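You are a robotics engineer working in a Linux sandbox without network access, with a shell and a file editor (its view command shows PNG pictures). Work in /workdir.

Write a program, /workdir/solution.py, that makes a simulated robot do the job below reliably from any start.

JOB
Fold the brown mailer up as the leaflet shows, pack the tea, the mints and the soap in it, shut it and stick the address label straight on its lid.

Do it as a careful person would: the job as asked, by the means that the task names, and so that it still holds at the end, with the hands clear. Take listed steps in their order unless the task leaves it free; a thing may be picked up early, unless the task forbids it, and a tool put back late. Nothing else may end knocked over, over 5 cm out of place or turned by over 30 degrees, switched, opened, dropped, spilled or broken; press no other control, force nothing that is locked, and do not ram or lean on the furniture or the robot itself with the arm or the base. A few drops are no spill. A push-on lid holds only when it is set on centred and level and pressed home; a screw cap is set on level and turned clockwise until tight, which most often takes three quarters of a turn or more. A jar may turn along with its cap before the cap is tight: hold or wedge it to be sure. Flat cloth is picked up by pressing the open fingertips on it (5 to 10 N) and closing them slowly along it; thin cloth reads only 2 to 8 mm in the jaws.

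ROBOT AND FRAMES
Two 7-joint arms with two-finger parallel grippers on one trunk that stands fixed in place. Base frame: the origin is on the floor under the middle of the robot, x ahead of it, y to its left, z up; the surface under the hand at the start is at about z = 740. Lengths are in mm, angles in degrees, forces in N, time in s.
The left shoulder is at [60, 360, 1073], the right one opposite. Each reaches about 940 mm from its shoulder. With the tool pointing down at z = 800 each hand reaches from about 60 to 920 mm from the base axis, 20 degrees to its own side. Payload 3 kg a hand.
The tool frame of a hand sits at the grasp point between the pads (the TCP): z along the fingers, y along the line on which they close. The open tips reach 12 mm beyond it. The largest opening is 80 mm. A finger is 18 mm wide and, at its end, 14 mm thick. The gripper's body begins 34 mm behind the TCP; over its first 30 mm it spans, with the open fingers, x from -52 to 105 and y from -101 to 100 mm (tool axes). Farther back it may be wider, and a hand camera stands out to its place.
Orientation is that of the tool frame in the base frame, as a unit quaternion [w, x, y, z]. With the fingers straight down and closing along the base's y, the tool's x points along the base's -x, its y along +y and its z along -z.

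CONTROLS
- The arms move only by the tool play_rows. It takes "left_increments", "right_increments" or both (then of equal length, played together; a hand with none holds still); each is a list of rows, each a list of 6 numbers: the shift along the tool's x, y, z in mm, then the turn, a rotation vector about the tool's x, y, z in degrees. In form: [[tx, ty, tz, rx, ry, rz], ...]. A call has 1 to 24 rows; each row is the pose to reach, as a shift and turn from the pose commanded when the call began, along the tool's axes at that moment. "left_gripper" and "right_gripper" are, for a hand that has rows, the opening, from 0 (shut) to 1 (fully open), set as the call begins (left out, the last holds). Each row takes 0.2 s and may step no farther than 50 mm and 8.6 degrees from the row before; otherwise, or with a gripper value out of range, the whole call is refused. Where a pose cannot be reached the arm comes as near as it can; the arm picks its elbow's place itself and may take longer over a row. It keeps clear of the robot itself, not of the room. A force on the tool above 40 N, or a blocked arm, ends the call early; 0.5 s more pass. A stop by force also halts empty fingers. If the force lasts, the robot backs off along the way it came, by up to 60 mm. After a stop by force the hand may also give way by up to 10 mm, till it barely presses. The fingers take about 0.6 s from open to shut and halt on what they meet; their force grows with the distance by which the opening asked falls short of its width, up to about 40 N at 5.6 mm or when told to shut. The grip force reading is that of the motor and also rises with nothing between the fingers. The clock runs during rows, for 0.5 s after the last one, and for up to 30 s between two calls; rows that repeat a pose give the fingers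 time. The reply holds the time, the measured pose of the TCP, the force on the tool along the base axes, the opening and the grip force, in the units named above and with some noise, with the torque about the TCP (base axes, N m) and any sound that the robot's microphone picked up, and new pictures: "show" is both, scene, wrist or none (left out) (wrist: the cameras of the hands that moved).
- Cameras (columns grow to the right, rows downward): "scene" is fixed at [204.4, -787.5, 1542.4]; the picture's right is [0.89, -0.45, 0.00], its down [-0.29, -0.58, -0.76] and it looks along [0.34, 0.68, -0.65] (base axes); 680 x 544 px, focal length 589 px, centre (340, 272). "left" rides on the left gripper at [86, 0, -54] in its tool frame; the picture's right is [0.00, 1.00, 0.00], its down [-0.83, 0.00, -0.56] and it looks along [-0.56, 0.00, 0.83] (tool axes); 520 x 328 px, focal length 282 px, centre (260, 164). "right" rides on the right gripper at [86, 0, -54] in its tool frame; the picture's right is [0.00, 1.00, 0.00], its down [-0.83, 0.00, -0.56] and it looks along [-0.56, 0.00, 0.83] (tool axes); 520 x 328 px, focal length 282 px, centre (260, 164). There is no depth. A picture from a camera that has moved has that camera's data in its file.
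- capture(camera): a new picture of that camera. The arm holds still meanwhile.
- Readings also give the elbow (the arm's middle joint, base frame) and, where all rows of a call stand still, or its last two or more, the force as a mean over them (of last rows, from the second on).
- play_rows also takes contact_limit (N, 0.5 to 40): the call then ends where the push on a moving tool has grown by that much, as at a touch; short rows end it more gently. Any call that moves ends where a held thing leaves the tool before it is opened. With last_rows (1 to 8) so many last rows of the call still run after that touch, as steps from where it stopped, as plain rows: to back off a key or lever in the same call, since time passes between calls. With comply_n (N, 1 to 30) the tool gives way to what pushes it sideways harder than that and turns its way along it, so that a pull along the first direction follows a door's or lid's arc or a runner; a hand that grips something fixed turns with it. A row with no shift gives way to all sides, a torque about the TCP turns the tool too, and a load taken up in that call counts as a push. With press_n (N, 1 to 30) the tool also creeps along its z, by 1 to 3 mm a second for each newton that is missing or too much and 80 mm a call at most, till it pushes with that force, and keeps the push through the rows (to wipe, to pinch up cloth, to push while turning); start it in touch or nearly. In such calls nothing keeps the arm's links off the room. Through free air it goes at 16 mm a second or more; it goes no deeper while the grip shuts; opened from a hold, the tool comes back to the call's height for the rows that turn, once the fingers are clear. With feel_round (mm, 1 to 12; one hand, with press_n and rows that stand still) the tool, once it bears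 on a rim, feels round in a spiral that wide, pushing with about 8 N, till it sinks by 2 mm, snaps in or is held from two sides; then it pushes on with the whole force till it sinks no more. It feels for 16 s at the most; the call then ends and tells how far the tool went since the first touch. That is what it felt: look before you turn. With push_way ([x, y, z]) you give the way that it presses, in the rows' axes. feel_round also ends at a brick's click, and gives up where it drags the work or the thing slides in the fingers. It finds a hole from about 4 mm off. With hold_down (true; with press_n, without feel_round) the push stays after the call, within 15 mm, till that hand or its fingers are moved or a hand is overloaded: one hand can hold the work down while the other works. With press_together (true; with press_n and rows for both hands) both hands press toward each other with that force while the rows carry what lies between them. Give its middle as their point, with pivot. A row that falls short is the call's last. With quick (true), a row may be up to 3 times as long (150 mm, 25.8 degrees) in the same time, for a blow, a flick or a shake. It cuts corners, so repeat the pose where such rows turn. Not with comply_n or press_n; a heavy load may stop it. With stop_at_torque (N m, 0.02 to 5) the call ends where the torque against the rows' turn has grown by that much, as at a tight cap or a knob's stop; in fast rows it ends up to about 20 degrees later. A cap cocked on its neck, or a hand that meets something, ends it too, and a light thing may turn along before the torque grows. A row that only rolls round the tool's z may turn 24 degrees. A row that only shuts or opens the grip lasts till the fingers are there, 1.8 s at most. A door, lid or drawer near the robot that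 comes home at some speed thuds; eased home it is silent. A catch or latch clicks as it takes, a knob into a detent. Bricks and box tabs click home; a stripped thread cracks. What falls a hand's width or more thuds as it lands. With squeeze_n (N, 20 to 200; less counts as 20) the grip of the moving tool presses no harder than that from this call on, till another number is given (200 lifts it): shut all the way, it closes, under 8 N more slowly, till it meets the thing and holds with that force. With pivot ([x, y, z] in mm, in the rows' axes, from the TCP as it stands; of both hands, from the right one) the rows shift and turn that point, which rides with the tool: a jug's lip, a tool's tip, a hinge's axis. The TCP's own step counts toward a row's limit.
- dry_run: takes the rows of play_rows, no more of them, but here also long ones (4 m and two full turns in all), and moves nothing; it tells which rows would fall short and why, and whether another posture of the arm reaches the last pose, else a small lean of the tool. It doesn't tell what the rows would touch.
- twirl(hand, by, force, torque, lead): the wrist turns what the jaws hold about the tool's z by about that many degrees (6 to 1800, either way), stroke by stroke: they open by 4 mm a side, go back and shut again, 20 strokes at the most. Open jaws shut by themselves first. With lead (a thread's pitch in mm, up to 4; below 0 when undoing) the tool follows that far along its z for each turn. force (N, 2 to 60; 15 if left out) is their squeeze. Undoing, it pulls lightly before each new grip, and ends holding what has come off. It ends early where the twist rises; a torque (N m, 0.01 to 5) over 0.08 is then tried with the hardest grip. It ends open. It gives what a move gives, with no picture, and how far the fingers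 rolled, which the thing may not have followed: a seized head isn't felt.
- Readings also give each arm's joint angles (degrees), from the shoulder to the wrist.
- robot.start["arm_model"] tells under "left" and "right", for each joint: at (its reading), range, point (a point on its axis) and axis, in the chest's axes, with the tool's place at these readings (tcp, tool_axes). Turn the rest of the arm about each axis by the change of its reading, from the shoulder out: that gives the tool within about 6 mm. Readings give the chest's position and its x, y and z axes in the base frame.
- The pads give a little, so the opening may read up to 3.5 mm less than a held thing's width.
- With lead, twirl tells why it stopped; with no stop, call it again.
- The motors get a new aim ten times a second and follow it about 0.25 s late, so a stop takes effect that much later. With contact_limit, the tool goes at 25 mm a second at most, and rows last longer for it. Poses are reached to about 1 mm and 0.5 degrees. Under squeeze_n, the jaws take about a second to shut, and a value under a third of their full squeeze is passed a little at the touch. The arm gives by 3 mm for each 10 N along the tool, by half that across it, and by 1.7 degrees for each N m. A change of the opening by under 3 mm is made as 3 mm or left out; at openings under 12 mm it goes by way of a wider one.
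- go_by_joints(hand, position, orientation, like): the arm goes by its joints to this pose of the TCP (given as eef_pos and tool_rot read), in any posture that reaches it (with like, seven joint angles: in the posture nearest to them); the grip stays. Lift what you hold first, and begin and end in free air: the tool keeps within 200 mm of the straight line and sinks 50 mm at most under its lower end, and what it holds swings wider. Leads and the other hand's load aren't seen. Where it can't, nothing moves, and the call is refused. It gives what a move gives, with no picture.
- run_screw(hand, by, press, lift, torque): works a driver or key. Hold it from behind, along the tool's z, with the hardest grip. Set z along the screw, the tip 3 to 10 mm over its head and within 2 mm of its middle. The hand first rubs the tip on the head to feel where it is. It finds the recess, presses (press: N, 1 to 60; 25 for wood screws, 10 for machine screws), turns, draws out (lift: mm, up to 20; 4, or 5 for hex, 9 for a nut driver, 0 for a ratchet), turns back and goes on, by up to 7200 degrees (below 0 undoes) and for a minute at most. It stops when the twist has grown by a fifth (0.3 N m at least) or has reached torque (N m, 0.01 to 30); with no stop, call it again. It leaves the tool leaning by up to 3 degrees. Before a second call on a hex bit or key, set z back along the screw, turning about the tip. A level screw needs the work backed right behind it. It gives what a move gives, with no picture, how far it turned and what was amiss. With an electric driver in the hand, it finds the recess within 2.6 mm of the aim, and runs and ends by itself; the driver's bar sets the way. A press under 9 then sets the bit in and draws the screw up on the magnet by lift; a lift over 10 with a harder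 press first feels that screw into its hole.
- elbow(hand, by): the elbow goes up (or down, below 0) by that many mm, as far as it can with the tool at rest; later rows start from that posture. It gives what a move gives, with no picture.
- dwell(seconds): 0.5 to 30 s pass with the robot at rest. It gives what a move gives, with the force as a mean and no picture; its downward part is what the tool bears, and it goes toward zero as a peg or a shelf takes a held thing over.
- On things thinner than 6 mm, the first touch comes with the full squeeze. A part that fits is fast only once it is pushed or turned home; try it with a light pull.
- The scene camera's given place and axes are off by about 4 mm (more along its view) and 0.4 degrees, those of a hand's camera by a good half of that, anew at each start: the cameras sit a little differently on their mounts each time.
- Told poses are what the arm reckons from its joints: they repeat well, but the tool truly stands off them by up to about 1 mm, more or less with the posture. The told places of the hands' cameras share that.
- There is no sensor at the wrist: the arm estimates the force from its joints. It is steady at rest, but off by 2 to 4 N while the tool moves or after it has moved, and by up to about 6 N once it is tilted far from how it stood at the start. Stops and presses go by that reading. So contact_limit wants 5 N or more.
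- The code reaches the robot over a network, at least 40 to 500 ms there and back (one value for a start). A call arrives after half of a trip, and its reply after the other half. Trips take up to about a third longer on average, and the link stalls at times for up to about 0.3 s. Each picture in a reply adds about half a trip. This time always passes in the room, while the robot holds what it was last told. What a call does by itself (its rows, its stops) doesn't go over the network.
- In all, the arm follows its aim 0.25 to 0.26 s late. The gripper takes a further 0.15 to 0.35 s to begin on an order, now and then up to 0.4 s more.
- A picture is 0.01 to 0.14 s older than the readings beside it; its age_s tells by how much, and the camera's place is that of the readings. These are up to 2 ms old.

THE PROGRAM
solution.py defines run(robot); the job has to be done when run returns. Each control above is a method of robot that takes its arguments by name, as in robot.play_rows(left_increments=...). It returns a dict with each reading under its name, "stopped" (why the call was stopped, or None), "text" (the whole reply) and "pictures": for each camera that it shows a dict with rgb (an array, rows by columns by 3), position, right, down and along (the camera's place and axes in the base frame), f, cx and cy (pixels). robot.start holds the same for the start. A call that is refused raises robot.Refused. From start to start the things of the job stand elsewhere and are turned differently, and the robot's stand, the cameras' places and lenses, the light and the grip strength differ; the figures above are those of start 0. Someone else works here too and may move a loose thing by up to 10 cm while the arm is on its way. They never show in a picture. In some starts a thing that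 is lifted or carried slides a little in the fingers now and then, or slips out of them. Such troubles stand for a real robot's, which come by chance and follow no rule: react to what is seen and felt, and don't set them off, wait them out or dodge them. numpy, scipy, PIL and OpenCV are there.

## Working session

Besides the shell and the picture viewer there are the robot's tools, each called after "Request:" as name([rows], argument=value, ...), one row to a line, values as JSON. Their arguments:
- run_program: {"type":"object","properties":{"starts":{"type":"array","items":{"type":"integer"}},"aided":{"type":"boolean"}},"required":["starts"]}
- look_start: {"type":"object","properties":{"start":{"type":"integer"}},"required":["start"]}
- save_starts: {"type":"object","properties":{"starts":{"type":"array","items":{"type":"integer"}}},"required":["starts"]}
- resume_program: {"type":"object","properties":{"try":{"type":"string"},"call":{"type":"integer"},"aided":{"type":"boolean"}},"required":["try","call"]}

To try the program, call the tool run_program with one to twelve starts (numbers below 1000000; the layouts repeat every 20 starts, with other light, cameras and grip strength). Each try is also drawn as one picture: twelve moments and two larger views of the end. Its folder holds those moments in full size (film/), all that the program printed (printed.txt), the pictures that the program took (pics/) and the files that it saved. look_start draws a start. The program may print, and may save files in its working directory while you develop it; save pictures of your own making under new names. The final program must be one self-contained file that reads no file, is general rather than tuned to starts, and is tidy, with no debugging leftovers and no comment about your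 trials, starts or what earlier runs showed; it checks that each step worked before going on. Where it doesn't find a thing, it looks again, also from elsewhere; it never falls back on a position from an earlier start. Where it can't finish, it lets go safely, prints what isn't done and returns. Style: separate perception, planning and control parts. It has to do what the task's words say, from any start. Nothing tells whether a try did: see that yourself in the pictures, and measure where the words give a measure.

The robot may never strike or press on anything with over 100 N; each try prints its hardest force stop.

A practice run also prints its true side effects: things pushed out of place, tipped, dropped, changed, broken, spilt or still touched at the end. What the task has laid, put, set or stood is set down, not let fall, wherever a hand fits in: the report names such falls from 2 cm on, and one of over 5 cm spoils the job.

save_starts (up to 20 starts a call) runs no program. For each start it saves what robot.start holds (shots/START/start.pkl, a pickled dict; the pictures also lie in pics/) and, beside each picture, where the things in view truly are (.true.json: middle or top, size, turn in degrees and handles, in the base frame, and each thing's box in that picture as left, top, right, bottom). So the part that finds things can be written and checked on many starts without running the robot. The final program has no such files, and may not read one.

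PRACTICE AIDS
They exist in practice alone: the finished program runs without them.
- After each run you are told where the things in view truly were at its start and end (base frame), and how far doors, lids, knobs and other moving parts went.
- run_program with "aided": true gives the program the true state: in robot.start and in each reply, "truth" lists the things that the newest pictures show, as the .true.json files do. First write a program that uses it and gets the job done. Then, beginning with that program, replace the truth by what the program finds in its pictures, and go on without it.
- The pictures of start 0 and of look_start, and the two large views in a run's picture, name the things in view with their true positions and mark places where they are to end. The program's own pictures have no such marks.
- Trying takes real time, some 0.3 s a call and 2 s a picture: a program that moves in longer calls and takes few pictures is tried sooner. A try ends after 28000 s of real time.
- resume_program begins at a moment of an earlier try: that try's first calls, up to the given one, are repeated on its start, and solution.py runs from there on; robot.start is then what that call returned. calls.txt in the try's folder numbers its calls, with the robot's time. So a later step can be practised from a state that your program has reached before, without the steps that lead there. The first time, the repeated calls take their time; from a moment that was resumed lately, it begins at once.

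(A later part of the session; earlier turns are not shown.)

View /workdir/runs/075_start27/film.png

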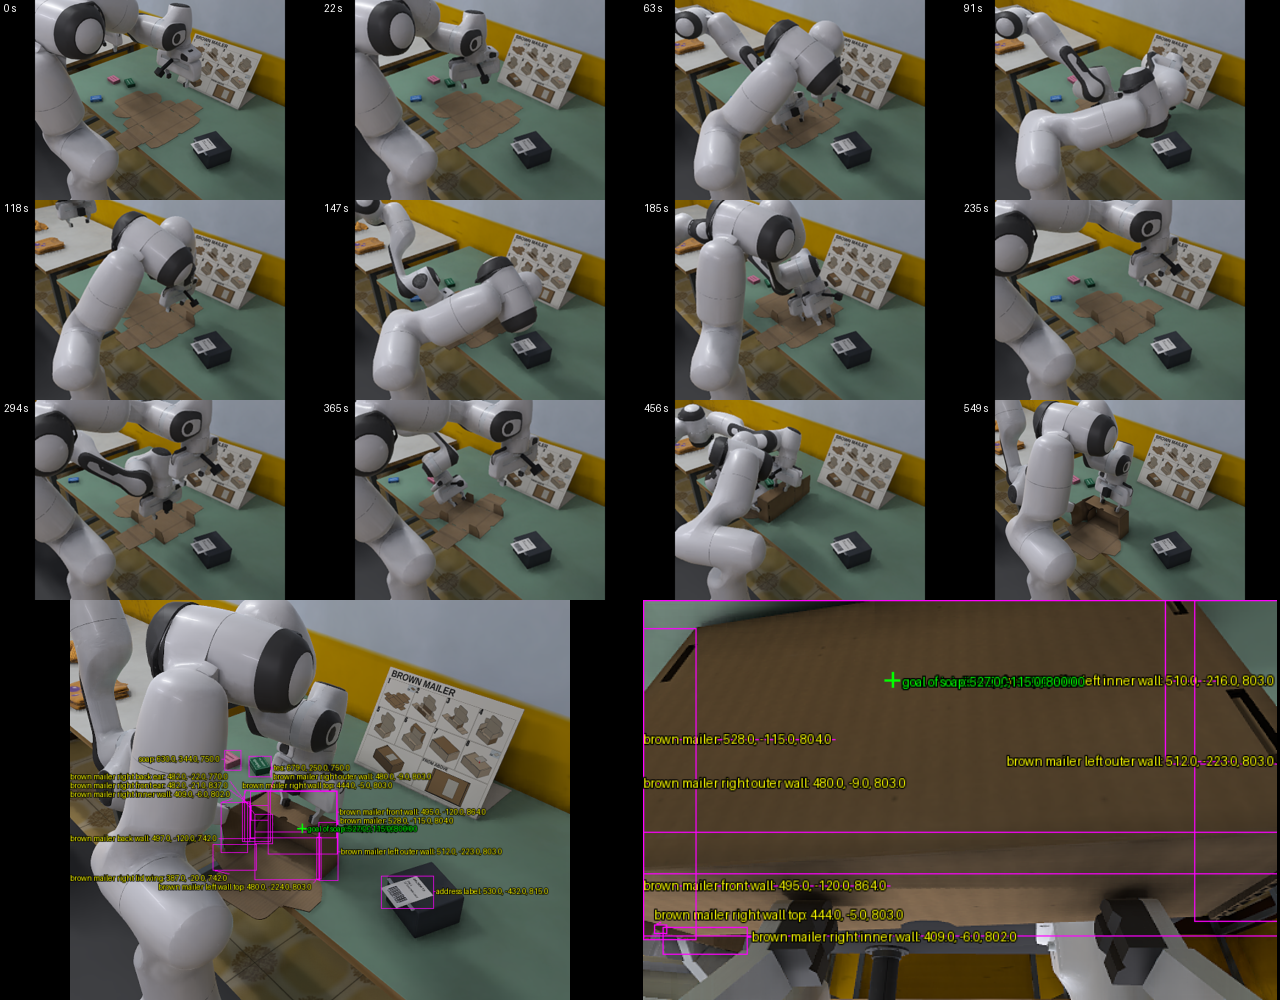

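```bash
cd /workdir && ls && wc -l src/*.py && cat dv build && cat tmp/x1.py
```

```text
build
dev
dv
lg
log.txt
mk
ml
mont
pics
pm
runs
sec
shots
solution.py
src
start0
state.txt
tmp
   127 src/10_geometry.py
   218 src/20_things.py
   310 src/30_perception.py
   134 src/40_arm.py
   283 src/50_moves.py
   220 src/60_placement.py
   123 src/65_acts.py
    93 src/70_control.py
   320 src/75_bench.py
   342 src/80_job.py
  2170 total
#!/usr/bin/env python
# dv [RUN CALL] [stop=STEP] [x=FILE]: builds solution.py with the dev tail
import sys,glob,pickle,zlib,base64,os
os.chdir('/workdir'); a=[x for x in sys.argv[1:] if '=' not in x]; o=dict(x.split('=') for x in sys.argv[1:] if '=' in x)
tail=open('dev/tail.py').read()
if a:
    f=open(glob.glob(f'runs/{a[0]}*')[0]+'/states.pkl','rb')
    while (d:=pickle.load(f))['n']!=int(a[1]): pass
    tail=tail.replace('STATE=None','STATE=%r'%base64.b64encode(zlib.compress(pickle.dumps(d))).decode())
if 'stop' in o: tail=tail.replace('STOP=None','STOP=%r'%o['stop'])
open('solution.py','w').write('\n\n'.join([open(f).read() for f in sorted(glob.glob('src/*.py'))]+[tail]+([open(o['x']).read()] if 'x' in o else [])))
#!/bin/bash
# ./build [extra files]: joins src/*.py into solution.py
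cd /workdir; python - "$@" <<'P'
import glob,sys
open('solution.py','w').write('\n\n'.join(open(f).read() for f in sorted(glob.glob('src/*.py'))+sys.argv[1:]))
P
def lock_side(bench, side, holder, worker):
    fold = side_fold(*bench.mailer.side_shape(side))
    worker.follow(from_above(fold[0], 30), SIDE_OPENING)
    rows=spaced(fold[0],fold,20,8)
    worker.follow(rows[:19], step=21,turn=8.1)
    for r in rows[19:28]:
        worker.follow([r],step=3,turn=2)
        if r[2,3]<100: bench.arms.robot.capture(camera='scene'); bench.views()
    raise SystemExit
def experiment(b):
    try: lock_second_side(b)
    except SystemExit: pass
```

```bash
cd /workdir && cat src/50_moves.py
```

```text
# ======================================================================================
# Planning: the hands' paths
#
# They are given in the frame of the thing that is worked on, for the mailer's side at +x and
# its end at +y; a Leg mirrors them to the others.
# ======================================================================================

TIP, FINGER_HALF, FINGER_THICK = 12.2, 8.8, 14.2
DOWN = np.diag([-1.0, 1, -1])
MAILER = Mailer(mailer_parts())
SQUARE = 88.0
SPRUNG_BACK = {'back': 47, 'front': 52}
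EAR_SPOT = vec(EAR_HINGE + 46, -HALF_DEPTH - 43, MID)
EAR_PAD = vec(0, 0, 3.6)
SIDE_LEAN, SIDE_OPENING = 66, 53
ROOF_OPENING, STRADDLE = 44, 56
LID_TOP = 66.5
LABEL_PLACE = pose((19, 0, 0))
LABEL_LEAN, PICK_LEANS = 55, (45, 35, 55)
# Turned about its pads, the hand has the same hold on the label but comes from aside.
SWIVEL = turned_about(vec(0, 0, 7), rot_y(45))
# Where the things go in the box: x, the hand's roll, the height of its fingertips.
SLOTS = {'tea': (-49, -12, 17), 'mints': (52, 12, 14), 'soap': (2.5, 0, 26)}
ITEM_LEAN, ITEM_DEPTH, ITEM_HOVER = 12, 13, 110
# The turns of a hand that takes an item across its width, as it goes in the box, or by its ends.
ACROSS, BY_ENDS = (0, 180), (90, 270)


def facing(direction, lean=0):
    """Fingers down with the camera toward the direction; a lean swings the fingertips that way."""
    return rot_z(direction + 180) @ rot_y(lean) @ DOWN


def hand_at(point, axes, spot=(0, 0, TIP)):
    """The pose that brings a spot of the hand to the point."""
    return pose(point - axes @ spot, axes)


def pressing(point, direction, lean):
    """The lowest edge of the leaning fingertips on the point."""
    return hand_at(point, facing(direction, lean), (-math.copysign(FINGER_HALF, lean), 0, TIP))


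def from_above(hand_pose, height):
    return [raised(hand_pose, height), hand_pose]


def on_its_back(back, front):
    return MAILER.like(angles={**dict.fromkeys(EARS, 90), 'back': back, 'front': front}, lies_on='back').local_frames()


# ---- Ears and wings: the outer pad of the open hand takes the flap over to lie flat, and it springs back to upright.

def at_flap(hinge, y, angle, radius, roll, lift=0):
    c, s = cos_sin(angle)
    point = (hinge + radius * c + MID * s, y, radius * s + MID - MID * c + lift)
    return hand_at(point, rot_y(roll) @ facing(90), (0, 40, TIP))


def at_ear(angle, beyond, roll=2.5, lift=0):
    return at_flap(EAR_HINGE, 92, angle, EAR_LENGTH + beyond, roll, lift)


def at_wing(angle, beyond, roll, lift=0):
    return at_flap(WING_HINGE, 195, angle, WING_LENGTH + beyond, roll, lift)


def ear_lift(beyond, lift):
    """The pad, pressed against the flat ear's edge, takes it up by friction."""
    return [at_ear(angle, beyond, np.interp(angle, (10, 45), (2.5, 30)), lift)
            for angle in (0, 1, 2, 4, 6, 8, *range(10, 56, 3))]


def flap_over(at, last_roll, last_lift):
    """The finger goes under a flap that stands a little up, takes it over, and lets it come back."""
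    over = [at(angle, *from_table([(8, -5, 25, 0), (30, -8, 35, 0), (50, -10, 35, 0), (110, -10, last_roll, 0),
                                   (150, -10 + last_lift, last_roll, 0),
                                   (176, -10 + 1.7 * last_lift, last_roll, last_lift)], angle))
            for angle in (11, 16, 22, *range(30, 159, 8), 164, 168, 170, 172, 173.5, 175)]
    return [at(7.5, 1, 25), at(7.5, -4, 25)] + over + [at(angle, -10, last_roll) for angle in range(164, 69, -12)]


BASE_HOLD = pressing((-52, -3, CARD), -90, -25)
EAR_START = at_ear(0, 6)
EAR_RELEASE = [at_ear(55, 9, 30), at_ear(40, 9, 30), at_ear(25, 9, 28), at_ear(8, 9, 25)]
EAR_OVER = flap_over(at_ear, 3, 0)
WING_START = at_wing(7.5, 12, 25)
WING_LIFT = [at_wing(7.5, -4, 25)] + [at_wing(angle, *from_table([(8, -5, 30, 8), (25, -7, 30, 26), (45, -10, 30, 26)], angle))
                                      for angle in range(8, 61, 6)]
WING_RELEASE = [at_wing(56, 14, 30, 26), at_wing(35, 14, 30, 20), at_wing(8, 14, 25)]
WING_OVER = flap_over(at_wing, 18, 3)
RIDGE_HOLD = pressing((-40, HALF_DEPTH + 12, 126.3), -90, -20)
RIDGE_TILT = [turned_about(vec(0, 60, 0), rot_x(angle)) @ RIDGE_HOLD for angle in range(10)]


# ---- Front and back wall: a hand on a front ear swings the base up till the mailer lies on its back.

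def ear_pinch(back, front, lean, spot=EAR_SPOT):
    return hand_at(moved(on_its_back(back, front)['ear', 1, -1], spot), facing(-90, lean), EAR_PAD)


def swing(folds, least=(0, 0)):
    """The pinching hand by the sum of the two walls' angles, with walls that already stand at the least angles."""
    table = [(0, 0, 0, 24), (25, 25, 0, 22), (50, 50, 0, 4), (80, 75, 5, -9), (96, 80, 16, -12), (140, 85, 55, 30),
             (2 * SQUARE, SQUARE, SQUARE, 65)]
    walls = [np.maximum(from_table(table, fold)[:2], least) for fold in folds]
    return [ear_pinch(back, front, from_table(table, back + front)[2]) for back, front in walls]


def swing_held(least):
    return swing([0, *range(1, 16, 2), *range(18, 51, 4), *range(54, 97, 3)], least)


def swing_free(least):
    return [raised(hand_pose, -4) for hand_pose in swing(range(100, 177, 4), least)]


def swing_leave(pinch):
    return [backed(pinch, 60), pose((70, 60, 110)) @ pinch]


BACK_HOLD = pressing((-30, 105, CARD), -90, 46)
BACK_LEAVE = [pose(shift) @ BACK_HOLD for shift in ((0, 10, 15), (0, 50, 50), (-60, 80, 100))]


def roof_hold(back=SQUARE):
    """One fingertip by the front wall's crease and one far out on it, so that the hand's tilt sets the wall's."""
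    middle = moved(on_its_back(back, min(2 * SQUARE - back, 92))['front'], (-25, -HALF_DEPTH - 4 - ROOF_OPENING / 2, 0))
    return hand_at(middle, rot_x(180 - 2 * SQUARE) @ facing(180, -20), (FINGER_HALF, 0, TIP))


# ---- Side walls: the inner finger swings the wall round and rolls its lining in; then the jaws squeeze both.

def at_side(out, along, height, lean):
    return hand_at((SIDE_HINGE + out, HALF_DEPTH + along, height), facing(-90, lean),
                   (0, (SIDE_OPENING + FINGER_THICK) / 2, TIP))


def side_fold(wall=0, bend=0):
    """For a side wall that stands at this angle, with its lining bent from it by that one."""
    def swinging(angle, height=96, lean=0, gap=0):
        (c, s), (c2, s2) = cos_sin(angle), cos_sin(angle + bend)
        off = MID + FINGER_HALF * abs(c2) + FINGER_THICK / 2 * abs(s2) + gap
        return at_side(65 * c + 51 * c2 + off * s2, 65 * s + 51 * s2 - off * c2 - height * cos_sin(SQUARE)[0], height, lean)

    def rolling(angle):
        c, s = cos_sin(angle)
        radius, off = 52 - angle / 18, MID + FINGER_THICK / 2 * c + 3.7 * s
        return at_side(off * c - (radius + 2) * s, 63 + (5 + off) * s + radius * c, 62, SIDE_LEAN)

    upright = ((84, 96, 10), (86, 96, 30), (88, 96, 50), (89, 90, SIDE_LEAN), (90, 62, SIDE_LEAN))
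    return ([swinging(wall, gap=13)] + [swinging(angle) for angle in range(0, 81, 8) if angle >= wall]
            + [swinging(*row) for row in upright] + [rolling(angle) for angle in range(0, 91, 9) if angle >= bend]
            + [at_side(-49, along, 62, SIDE_LEAN) for along in (66, 60, 54, 48, 42, 39)])


def over_side(opening, twist=0, along=39, height=62):
    """The jaws on both sides of a side wall, the outer pad on it."""
    out = MID + 17 * max(0, cos_sin(twist)[1])
    return hand_at((SIDE_HINGE + out, HALF_DEPTH + along, height), rot_z(twist) @ facing(-90, SIDE_LEAN),
                   (0, -opening / 2, TIP))


def flat_width(twist):
    """What the twisted jaws read once the lining lies flat."""
    return 9.3 + 0.33 * max(abs(twist) - 4, 0)


def twisted(twist):
    return over_side(flat_width(twist) + 1, twist)


SIDE_SQUEEZE = [(33, over_side(34)), (23, over_side(24, 4))]
TWISTS = (-12, 20)
SIDE_LEAVE = [over_side(24), backed(over_side(24), 45), raised(backed(over_side(24), 55), 70)]
WALL_PINCH = over_side(9.7, along=48, height=95)
BACK_CREASE = vec(0, HALF_DEPTH, MID)
UPRIGHT_SHIFT = 110
UPRIGHTING = [raised(WALL_PINCH, 15)] + [
    pose((0, UPRIGHT_SHIFT * angle / 90, lift)) @ turned_about(BACK_CREASE, rot_x(angle)) @ WALL_PINCH
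    for angle, lift in [(angle, 25) for angle in range(10, 91, 10)] + [(90, 6)]]
UPRIGHT_PINCH = turned_about(BACK_CREASE, rot_x(90)) @ WALL_PINCH


# ---- Sliding the mailer: (hand's pose, opening) for the ways to hold it; with no opening the hand presses on it.

def holds(mailer):
    frames = mailer.local_frames()
    locked = [side for side in SIDES if mailer.locked(side)]
    if mailer.shut:
        return [(pressing((0, 0, LID_TOP), direction, -25), None) for direction in (0, 90, 180, 270)]
    if locked and mailer.lies_on == 'base':
        return [(hand_at((side * 100, -38, 50), facing(-90, -20)), 36) for side in locked]
    if locked:
        return [(hand_at((side * 96, 94, 105), facing(direction)), 80) for side in locked for direction in (0, 180)]
    pinches = [(hand_at(moved(frames[ear], EAR_SPOT * (ear[1], -ear[2], 1)), facing(direction), EAR_PAD), 50)
               for ear in EARS if mailer.stands(ear) and frames[ear][1, 1] > 0.98 for direction in (90, -90)]
    return pinches or [(pressing((0, 90, CARD), direction, -25), None) for direction in (0, 90, 180, 270)]


# ---- Packing.

def item_grasp(name):
    return hand_at((0, 0, ITEM_SIZES[name][2] - ITEM_DEPTH), facing(180, -ITEM_LEAN))


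def item_span(name, turn):
    """What the jaws read on an item and how far they are opened for it, with the hand at this turn."""
    span = ITEM_SIZES[name][turn in ACROSS]
    return span, min(span + 22, 80)


def item_way_in(name):
    x, roll, height = SLOTS[name]
    release = hand_at((x, -8, height), rot_y(-roll) @ facing(-90, -ITEM_LEAN))
    return [pose((0, -50, 170)) @ release, backed(release, 70), backed(release, 10), release]


# ---- Shutting: a pinch on the tuck bends it and the lid; then the open hand straddles both and leads the tuck in.

def on_tuck(lid, tuck, radius, off=0):
    """A point of the tuck, with the lid bent forward from upright and the tuck from the lid."""
    (c, s), (c2, s2) = cos_sin(lid), cos_sin(lid + tuck)
    return vec(0, HALF_DEPTH - LID_LENGTH * s - radius * s2 + off * c2, MID + WALL_HEIGHT + LID_LENGTH * c + radius * c2 + off * s2)


def on_lid(lid, radius, off):
    c, s = cos_sin(lid)
    return vec(0, HALF_DEPTH - radius * s + off * c, MID + WALL_HEIGHT + radius * c + off * s)


def tuck_pinch(lid, tuck, sink):
    return pose(on_tuck(lid, tuck, 50) - (0, 0, sink), rot_x(lid + tuck) @ facing(0))


def straddling(lid, tuck):
    """The front pad on the tuck, the rear finger just over the lid."""
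    point = on_tuck(lid, tuck, 41, MID)
    under = 4 - (point - on_lid(lid, 0, 0)) @ vec(0, *cos_sin(lid))
    tilt = max(lid - 90 + math.degrees(math.asin(min(under / STRADDLE, 1))), 0)
    return hand_at(point, rot_x(tilt) @ facing(0), (0, STRADDLE / 2, TIP))


def lid_press(lid, radius, tilt, sink):
    return hand_at(on_lid(lid, radius, MID - sink), rot_x(tilt) @ facing(0), (0, -STRADDLE / 2, TIP))


BACKSTOP = hand_at((0, 63, 60), facing(-90, 72), (FINGER_HALF, 0, TIP))
BACKSTOP_WAY = [pose((0, 40, 120)) @ BACKSTOP, pose((0, 15, 0)) @ BACKSTOP, BACKSTOP]
TUCK_BEND = ([tuck_pinch(min(6, tuck / 5), tuck, min(3, tuck / 3)) for tuck in range(0, 93, 4)]
             + [tuck_pinch(lid, np.interp(lid, (6, 16, 50), (88, 72, 38)), 3) for lid in range(6, 51, 2)]
             + [tuck_pinch(lid, *from_table([(22, 46, 0), (46, 42, 3)], lid)) for lid in range(46, 21, -4)])
TUCK_IN = [straddling(*row) for row in ((22, 43), (26, 55), (31, 67), (37, 79), (43, 90), (50, 100), (56, 108),
                                        (60, 112), (63, 112), (66, 111))]
LID_DOWN = [lid_press(*row) for row in ((67, 70, 26, 2), (69, 73, 16, 3), (71, 76, 0, 4), (75, 78, -5, 5),
                                        (80, 79, -5, 5), (85, 80, -5, 5), (90, 80, -5, 5))]


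# ---- The label: it hangs from its near end, is laid far end first, and is pressed on along its length.

def label_hold(x, y, height, lean=LABEL_LEAN):
    return hand_at((x, y, height), rot_x(lean) @ facing(180))


def label_pick(lean):
    """In the feeder's frame, as the next."""
    return [label_hold(0, y - LABEL_AHEAD, height, lean) for y, height in ((-35, 150), (-54, 110), (-54, 80), (-29, 80))]


def label_peel(lean):
    return [label_hold(0, y - LABEL_AHEAD, height, lean) for y, height in ((-26, 90), (-20, 105), (-10, 125), (-10, 200))]


def label_press(y):
    """From the spot under the middle of the label's place, as the rest."""
    return pressing((0, y, LID_TOP), 90, -20)


LABEL_LAYING = [label_hold(0, -14, 220), label_hold(0, -14, 125)] + [
    label_hold(0, LABEL_SIZE[1] / 2 - math.sqrt((73.2 + over / 30) ** 2 - over ** 2), LID_TOP + over)
    for over in (49, 44, 38, 32, 26, 20)]
LABEL_LEAVE = [pose(shift) @ LABEL_LAYING[-1] for shift in ((0, -25, 0), (0, -70, 90))]
LABEL_PRESS_WAY = [pose((0, 40, 140)) @ label_press(20), label_press(20)]
```

```bash
cd /workdir && cat src/80_job.py
```

```text
# ======================================================================================
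# The job
# ======================================================================================

TRIES = 5


def fold_ear(bench):
    """Bends one ear up for good."""
    mailer = bench.mailer
    flat = [ear for ear in EARS if not mailer.stands(ear)]
    ear, holder, worker = bench.prepare((ear_acts(*flat), mailer), *[(ear_acts(ear), mailer) for ear in flat],
                                        (swing_acts(mailer), C_SHAPE), merit=GOOD if len(flat) < len(EARS) else BEARABLE)
    bench.expect(ear)
    holder.touch(BASE_HOLD)
    holder.press(25)
    worker.arrive()
    for _ in range(5):
        if bench.mailer.angle(ear) > 14:
            worker.follow(from_above(EAR_RELEASE[-1], 40), 80)
            break
        worker.follow([raised(EAR_START, 20), raised(EAR_START, 4)], 80, step=30)
        worker.follow([raised(EAR_START, -2)], step=1.5)
        lift = worker.give[2] - 2.3
        worker.follow([at_ear(0, 6, lift=lift), at_ear(0, -2, lift=lift)], step=1.5)
        beyond = np.clip(worker.give[0] - 5.5, -8, 2)
        worker.follow([at_ear(0, beyond, lift=lift)], step=1.5)
        worker.follow(ear_lift(beyond, lift + 0.5))
        worker.follow(EAR_RELEASE)
        if best_angle(bench.mailer, bench.views(worker.name), ear) > 14:
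            break
    else:
        raise Setback('the ear keeps slipping off the pad')
    worker.follow(EAR_OVER + [raised(EAR_OVER[-1], 100)])
    holder.rise(170)
    bench.mailer = bench.mailer.like(angles={ear: 90})
    bench.look()


def raise_walls(bench):
    """Swings the back and front wall up, so that the mailer lies on its back, and locks the first side."""
    mailer = bench.mailer
    held, free = swing_held(mailer.wall_angles), swing_free(mailer.wall_angles)
    side, holder, swinger, roofer, worker = bench.prepare(
        (swing_acts(mailer), C_SHAPE), *[(side_acts(mailer, side), C_SHAPE) for side in SIDES],
        merit=GOOD if max(mailer.wall_angles) < 20 else BEARABLE)
    holder.touch(BACK_HOLD, 56)
    holder.press(22)
    bench.mailer = bench.mailer.like(lies_on='back')
    bench.expect('back', 'front', shapes=[bench.mailer, bench.mailer.like(angles=SPRUNG_BACK)])
    swinger.arrive()
    swinger.follow(from_above(held[0], 40), 50, step=20)
    swinger.grip(0)
    if swinger.opening > 6:
        raise Setback('the ear is not in the jaws')
    swinger.follow(held)
    bench.mailer = bench.mailer.like(angles={'back': 80, 'front': 16})
    holder.follow(BACK_LEAVE, step=15)
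    bench.park(holder.name)
    swinger.follow(free)
    bench.mailer = bench.mailer.like(angles={'back': 85, 'front': 83})
    square_by_ear(bench, swinger)
    roofer.arrive()
    square_by_ear(bench, swinger)
    roofer.touch(roof_hold(read_walls(bench)[0]), ROOF_OPENING, looking=False)
    swinger.grip(24)
    roofer.press(24)
    swinger.follow(swing_leave(swinger.aim), step=30)
    worker.arrive()
    square_by_roof(bench, roofer, side)
    lock_side(bench, side, roofer, worker)


def read_walls(bench, *hinges):
    """Measures the back and front wall while a hand holds them up."""
    fit = fit_edges(bench.mailer, bench.views(), 'card', ['back', 'front', *hinges])
    if not trusted(fit) or min(fit.thing.wall_angles) < 60:
        raise Setback('the walls do not stand')
    bench.mailer = fit.thing
    return fit.thing.wall_angles


def square_by_ear(bench, swinger):
    """Brings the walls that hang on the pinched ear about square."""
    back, front = read_walls(bench)
    shift = ear_pinch(SQUARE, SQUARE, 0)[:3, 3] - ear_pinch(back, max(front, 78), 0)[:3, 3]
    if np.linalg.norm(shift) > 2:
        swinger.feel([pose(shift) @ swinger.aim], 2, 18)
        bench.mailer = bench.mailer.like(angles=dict.fromkeys(('back', 'front'), SQUARE))


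def square_by_roof(bench, roofer, side):
    """A side wall jams on the table if the base leans back, and its lining on the ears if the base leans forward."""
    for _ in range(4):
        short = SQUARE - read_walls(bench, ('wall', side))[0]
        if abs(short) < 0.8:
            return
        roofer.press(24, [pose((0, 2 * HALF_DEPTH * math.radians(short), 0)) @ roofer.aim] * 4)
        bench.mailer = bench.mailer.like(angles=dict.fromkeys(('back', 'front'), SQUARE))


def lock_side(bench, side, holder, worker):
    """Folds a side wall round the ears, rolls its lining in and squeezes it till its tabs click."""
    if any(bench.mailer.side_shape(side)):
        bench.mailer = read_mailer([bench.mailer], bench.views(), bench.room, list(side_locked(side))) or bench.mailer
    fold = side_fold(*bench.mailer.side_shape(side))
    bench.expect(*side_locked(side), shapes=[shape.like(angles=side_sprung(side)) for shape in (bench.mailer, *bench.shapes[-1:])])
    worker.follow(from_above(fold[0], 30), SIDE_OPENING)
    worker.follow(fold, step=20)
    for opening, hand_pose in SIDE_SQUEEZE:
        worker.follow([hand_pose], step=3, turn=3)
        worker.grip(opening)
    if any(click_tabs(bench, worker) for _ in range(4)):
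        bench.settle(bench.mailer.like(angles={**side_locked(side), 'back': 90, 'front': 90}))
    if not bench.mailer.locked(-side) and any(bench.mailer.side_shape(-side)):
        bench.expect(*side_locked(-side))
    worker.follow(SIDE_LEAVE[:1], 24, step=4, turn=4)
    worker.follow(SIDE_LEAVE[1:], step=20)
    holder.rise(90)
    bench.look()


def click_tabs(bench, worker):
    """Twisted one way, the jaws lift the lining's tabs over the base till it lies flat; the other way, they push them home."""
    clicks = bench.arms.clicks
    worker.follow([over_side(18, 6)], 19, step=3, turn=3)
    worker.grip(0)
    for twist in range(3, TWISTS[0] - 1, -3):
        worker.follow([twisted(twist)] * 2, step=3, turn=2)
        if worker.opening < flat_width(twist) + 1:
            break
    for twist in range(twist + 4, TWISTS[1] + 1, 3):
        worker.follow([twisted(twist)], step=3, turn=2)
        if bench.arms.clicks > clicks:
            return True
    return False


def lock_second_side(bench):
    mailer = bench.mailer
    loose = [side for side in SIDES if not mailer.locked(side)]
    side, holder, worker = bench.prepare((side_acts(mailer, *loose), mailer), *[(wing_acts(side), mailer) for side in SIDES])
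    holder.touch(RIDGE_HOLD)
    holder.press(22)
    worker.arrive()
    lock_side(bench, side, holder, worker)


def fold_wing(bench):
    """Tips the box so that a finger gets under a wing of the lid, and bends the wing up for good."""
    mailer = bench.mailer
    flat = [side for side in SIDES if not mailer.stands(('wing', side))]
    side, holder, worker = bench.prepare((wing_acts(*flat), mailer), *[(wing_acts(side), mailer) for side in flat],
                                         (upright_acts(), mailer))
    bench.expect(('wing', side))
    holder.touch(RIDGE_HOLD)
    holder.press(22)
    worker.arrive()
    if bench.mailer.angle(('wing', side)) < 14:
        holder.press(20, RIDGE_TILT)
        worker.follow(from_above(WING_START, 20), 80)
        worker.follow(WING_LIFT, step=8)
        worker.follow(WING_RELEASE, step=20)
        holder.press(24, RIDGE_TILT[::-1])
    worker.follow([raised(WING_START, 20), WING_START], 80)
    worker.follow(WING_OVER, step=12)
    worker.rise(130)
    holder.rise(90)
    bench.mailer = bench.mailer.like(angles={('wing', side): 90})
    bench.look()


def set_upright(bench):
    mailer = bench.mailer
    _, hand = bench.prepare((upright_acts(), mailer))
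    hand.frame = bench.mailer.frame
    hand.pinch(WALL_PINCH, 36)
    if not 4 < hand.opening < 15:
        raise Setback('the side wall is not in the jaws')
    bench.expect(shapes=[bench.mailer])
    bench.mailer = bench.mailer.like(place_of(hand.frame @ pose((0, UPRIGHT_SHIFT, 0))), lies_on='base')
    hand.follow(UPRIGHTING, step=30, carrying=True)
    hand.follow([raised(UPRIGHTING[-1], -8)], step=2)
    hand.grip(36)
    hand.follow([backed(hand.aim, 70)], step=30)
    bench.look()


def closing_stages(bench):
    shut = bench.mailer.like(angles={'lid': 90, 'tuck': 90})
    picks = [bench.load.what] if bench.label_taken else label_picks(bench.room)
    return (shut_acts(), bench.mailer), (label_acts(picks), shut)


def pack_item(bench):
    """Lays one item in the box. Sliding would shift them, so the empty box is first put where it can also be shut."""
    room = bench.room
    if not bench.load:
        packing = [(release_acts(name, hands_in_reach(name, room)), bench.mailer) for name in room.items]
        if len(packing) == len(ITEM_SIZES):
            shutting, labelling = closing_stages(bench)
            bench.prepare(shutting, *packing, labelling, needed=2 + len(packing))
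        name, hand = bench.prepare(*packing, merit=BEARABLE)
        if not plan_grasp(name, (hand.name,), ACROSS, bench.mailer, room):
            bench.set_aside(name)
        bench.pick(name, hand.name)
    name, hand = bench.prepare((release_acts(bench.load.what, (bench.load.hand.name,)), bench.mailer), merit=BEARABLE)
    way = item_way_in(name)
    hand.arrive()
    hand.follow(way[1:2], step=25, carrying=True)
    bench.confirm(OTHER[hand.name])
    bench.put(hand, way[1:])
    hand.follow(way[:1], step=30)
    if lies_inside(name, bench.mailer, bench.views(hand.name)):
        del room.items[name]
    bench.look()


def shut_lid(bench):
    """Bends the tuck and the lid forward, leads the tuck in behind the front wall and presses the lid home."""
    _, backstop, worker = bench.prepare(*closing_stages(bench), merit=BEARABLE)
    backstop.arrive()
    backstop.follow(BACKSTOP_WAY[:2], 80, step=30)
    bench.confirm(worker.name)
    bench.expect('lid', 'tuck')
    backstop.follow([BACKSTOP], step=4)
    worker.arrive()
    if bench.mailer.angle('tuck') < 25:
        worker.follow(from_above(TUCK_BEND[0], 40), 40, step=15)
        worker.grip(0)
        worker.follow(TUCK_BEND)
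        worker.grip(40)
        worker.follow([backed(TUCK_BEND[-1], 45)])
    worker.follow([backed(TUCK_IN[0], 70), backed(TUCK_IN[0], 25)], STRADDLE)
    worker.follow(TUCK_IN + LID_DOWN, step=5, turn=3)
    worker.follow([raised(LID_DOWN[-1], 70)], step=10)
    bench.mailer = bench.mailer.like(angles={'lid': 90, 'tuck': 90})
    backstop.follow(BACKSTOP_WAY[1::-1], step=30)
    bench.look()


def take_label(bench):
    """Peels the label off its feeder by its free end."""
    pick, *_ = bench.prepare(closing_stages(bench)[1], merit=BEARABLE + 2)
    room, lean = bench.room, pick.act.subject
    hand = Hand(bench, pick.posts[0], room.feeder.frame)
    hand.arrive()
    hand.follow(label_pick(lean)[1:2], 30, step=25)
    seen = refound(room.feeder, bench.views(), 'white', room)
    if seen and distance_between(seen.place, room.feeder.place) > 8:
        raise Setback('the label has moved')
    hand.frame = (seen or room.feeder).frame
    hand.follow(label_pick(lean)[2:], step=8)
    hand.grip(0)
    hand.follow(label_peel(lean), step=6)
    bench.load, bench.label_taken = Load(pick, hand, 70, label_pick(lean)[3:] + label_peel(lean)), True
    bench.park()
    if label_shows(room.feeder, bench.views()):
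        bench.load, bench.label_taken = None, False
        raise Setback('the label has stayed on its feeder')


def lay_label(bench):
    """Lays the label on the lid, far end first; the other hand holds it there while the jaws let go."""
    if not bench.load:
        raise Setback('the label is lost')
    _, layer, presser = bench.prepare(closing_stages(bench)[1], merit=BEARABLE)
    layer.arrive()
    layer.follow([raised(LABEL_LAYING[1], 15)], step=25)
    bench.confirm(presser.name)
    layer.follow(LABEL_LAYING[1:], step=4)
    bench.load, bench.label_laid = None, True
    presser.touch(label_press(20), 25, looking=False)
    presser.press(10)
    layer.grip(12)
    layer.follow(LABEL_LEAVE[:1], step=3)
    layer.follow(LABEL_LEAVE[1:])
    bench.park(layer.name)
    presser.rise(140)
    bench.look()


def press_label(bench):
    """Presses the label on from end to end."""
    _, hand = bench.prepare((pressing_acts(), bench.mailer), merit=BEARABLE)
    hand.touch(label_press(0), 25)
    for y in (0, 18, 36, -18, -36):
        hand.follow([raised(label_press(y), 8), raised(label_press(y), 4)], step=8)
        hand.press(10, [hand.aim] * 10, hold=False)
        hand.rise(6)
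    hand.rise(140)
    views = bench.views(hand.name) + bench.look()
    if not label_shows(new_label(LID_TOP).like(place_of(bench.mailer.frame @ LABEL_PLACE)), views):
        raise Setback('the label does not show on the lid')
    bench.label_stuck = True


def steps_left(bench):
    """What is not yet done, in order, as (words, step)."""
    mailer, items = bench.mailer, bench.room.items
    ears = sum(not mailer.stands(ear) for ear in EARS)
    sides = sum(not mailer.locked(side) for side in SIDES)
    wings = sum(not mailer.stands(('wing', side)) for side in SIDES)
    steps = [('find the things', Bench.survey, mailer.place is None),
             (f'fold {ears} of the ears', fold_ear, ears),
             ('raise the walls', raise_walls, sides == 2),
             ('lock the second side wall', lock_second_side, sides),
             (f'fold {wings} of the wings', fold_wing, wings),
             ('set the box upright', set_upright, not mailer.boxed),
             ('pack the ' + ', '.join(items or ITEM_SIZES), pack_item, items or mailer.place is None),
             ('shut the lid', shut_lid, not mailer.shut),
             ('take the label', take_label, not bench.label_taken),
             ('lay the label on the lid', lay_label, not bench.label_laid),
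             ('press the label on', press_label, not bench.label_stuck)]
    return [(words, step) for words, step, due in steps if due]


def do_job(bench):
    tries = Counter()
    while steps_left(bench):
        words, step = steps_left(bench)[0]
        tries[words] += 1
        if tries[words] > TRIES:
            break
        try:
            step(bench)
        except Setback as setback:
            print(f'{words}: {setback}')
            bench.stand_back()
            with contextlib.suppress(Setback):
                if bench.mailer.place is not None:
                    bench.look()
    with contextlib.suppress(Setback):
        if bench.check_load():
            bench.put_back()
    bench.stand_back()
    for words, _ in steps_left(bench):
        print('not done:', words)


def run(robot):
    do_job(Bench(robot))
```

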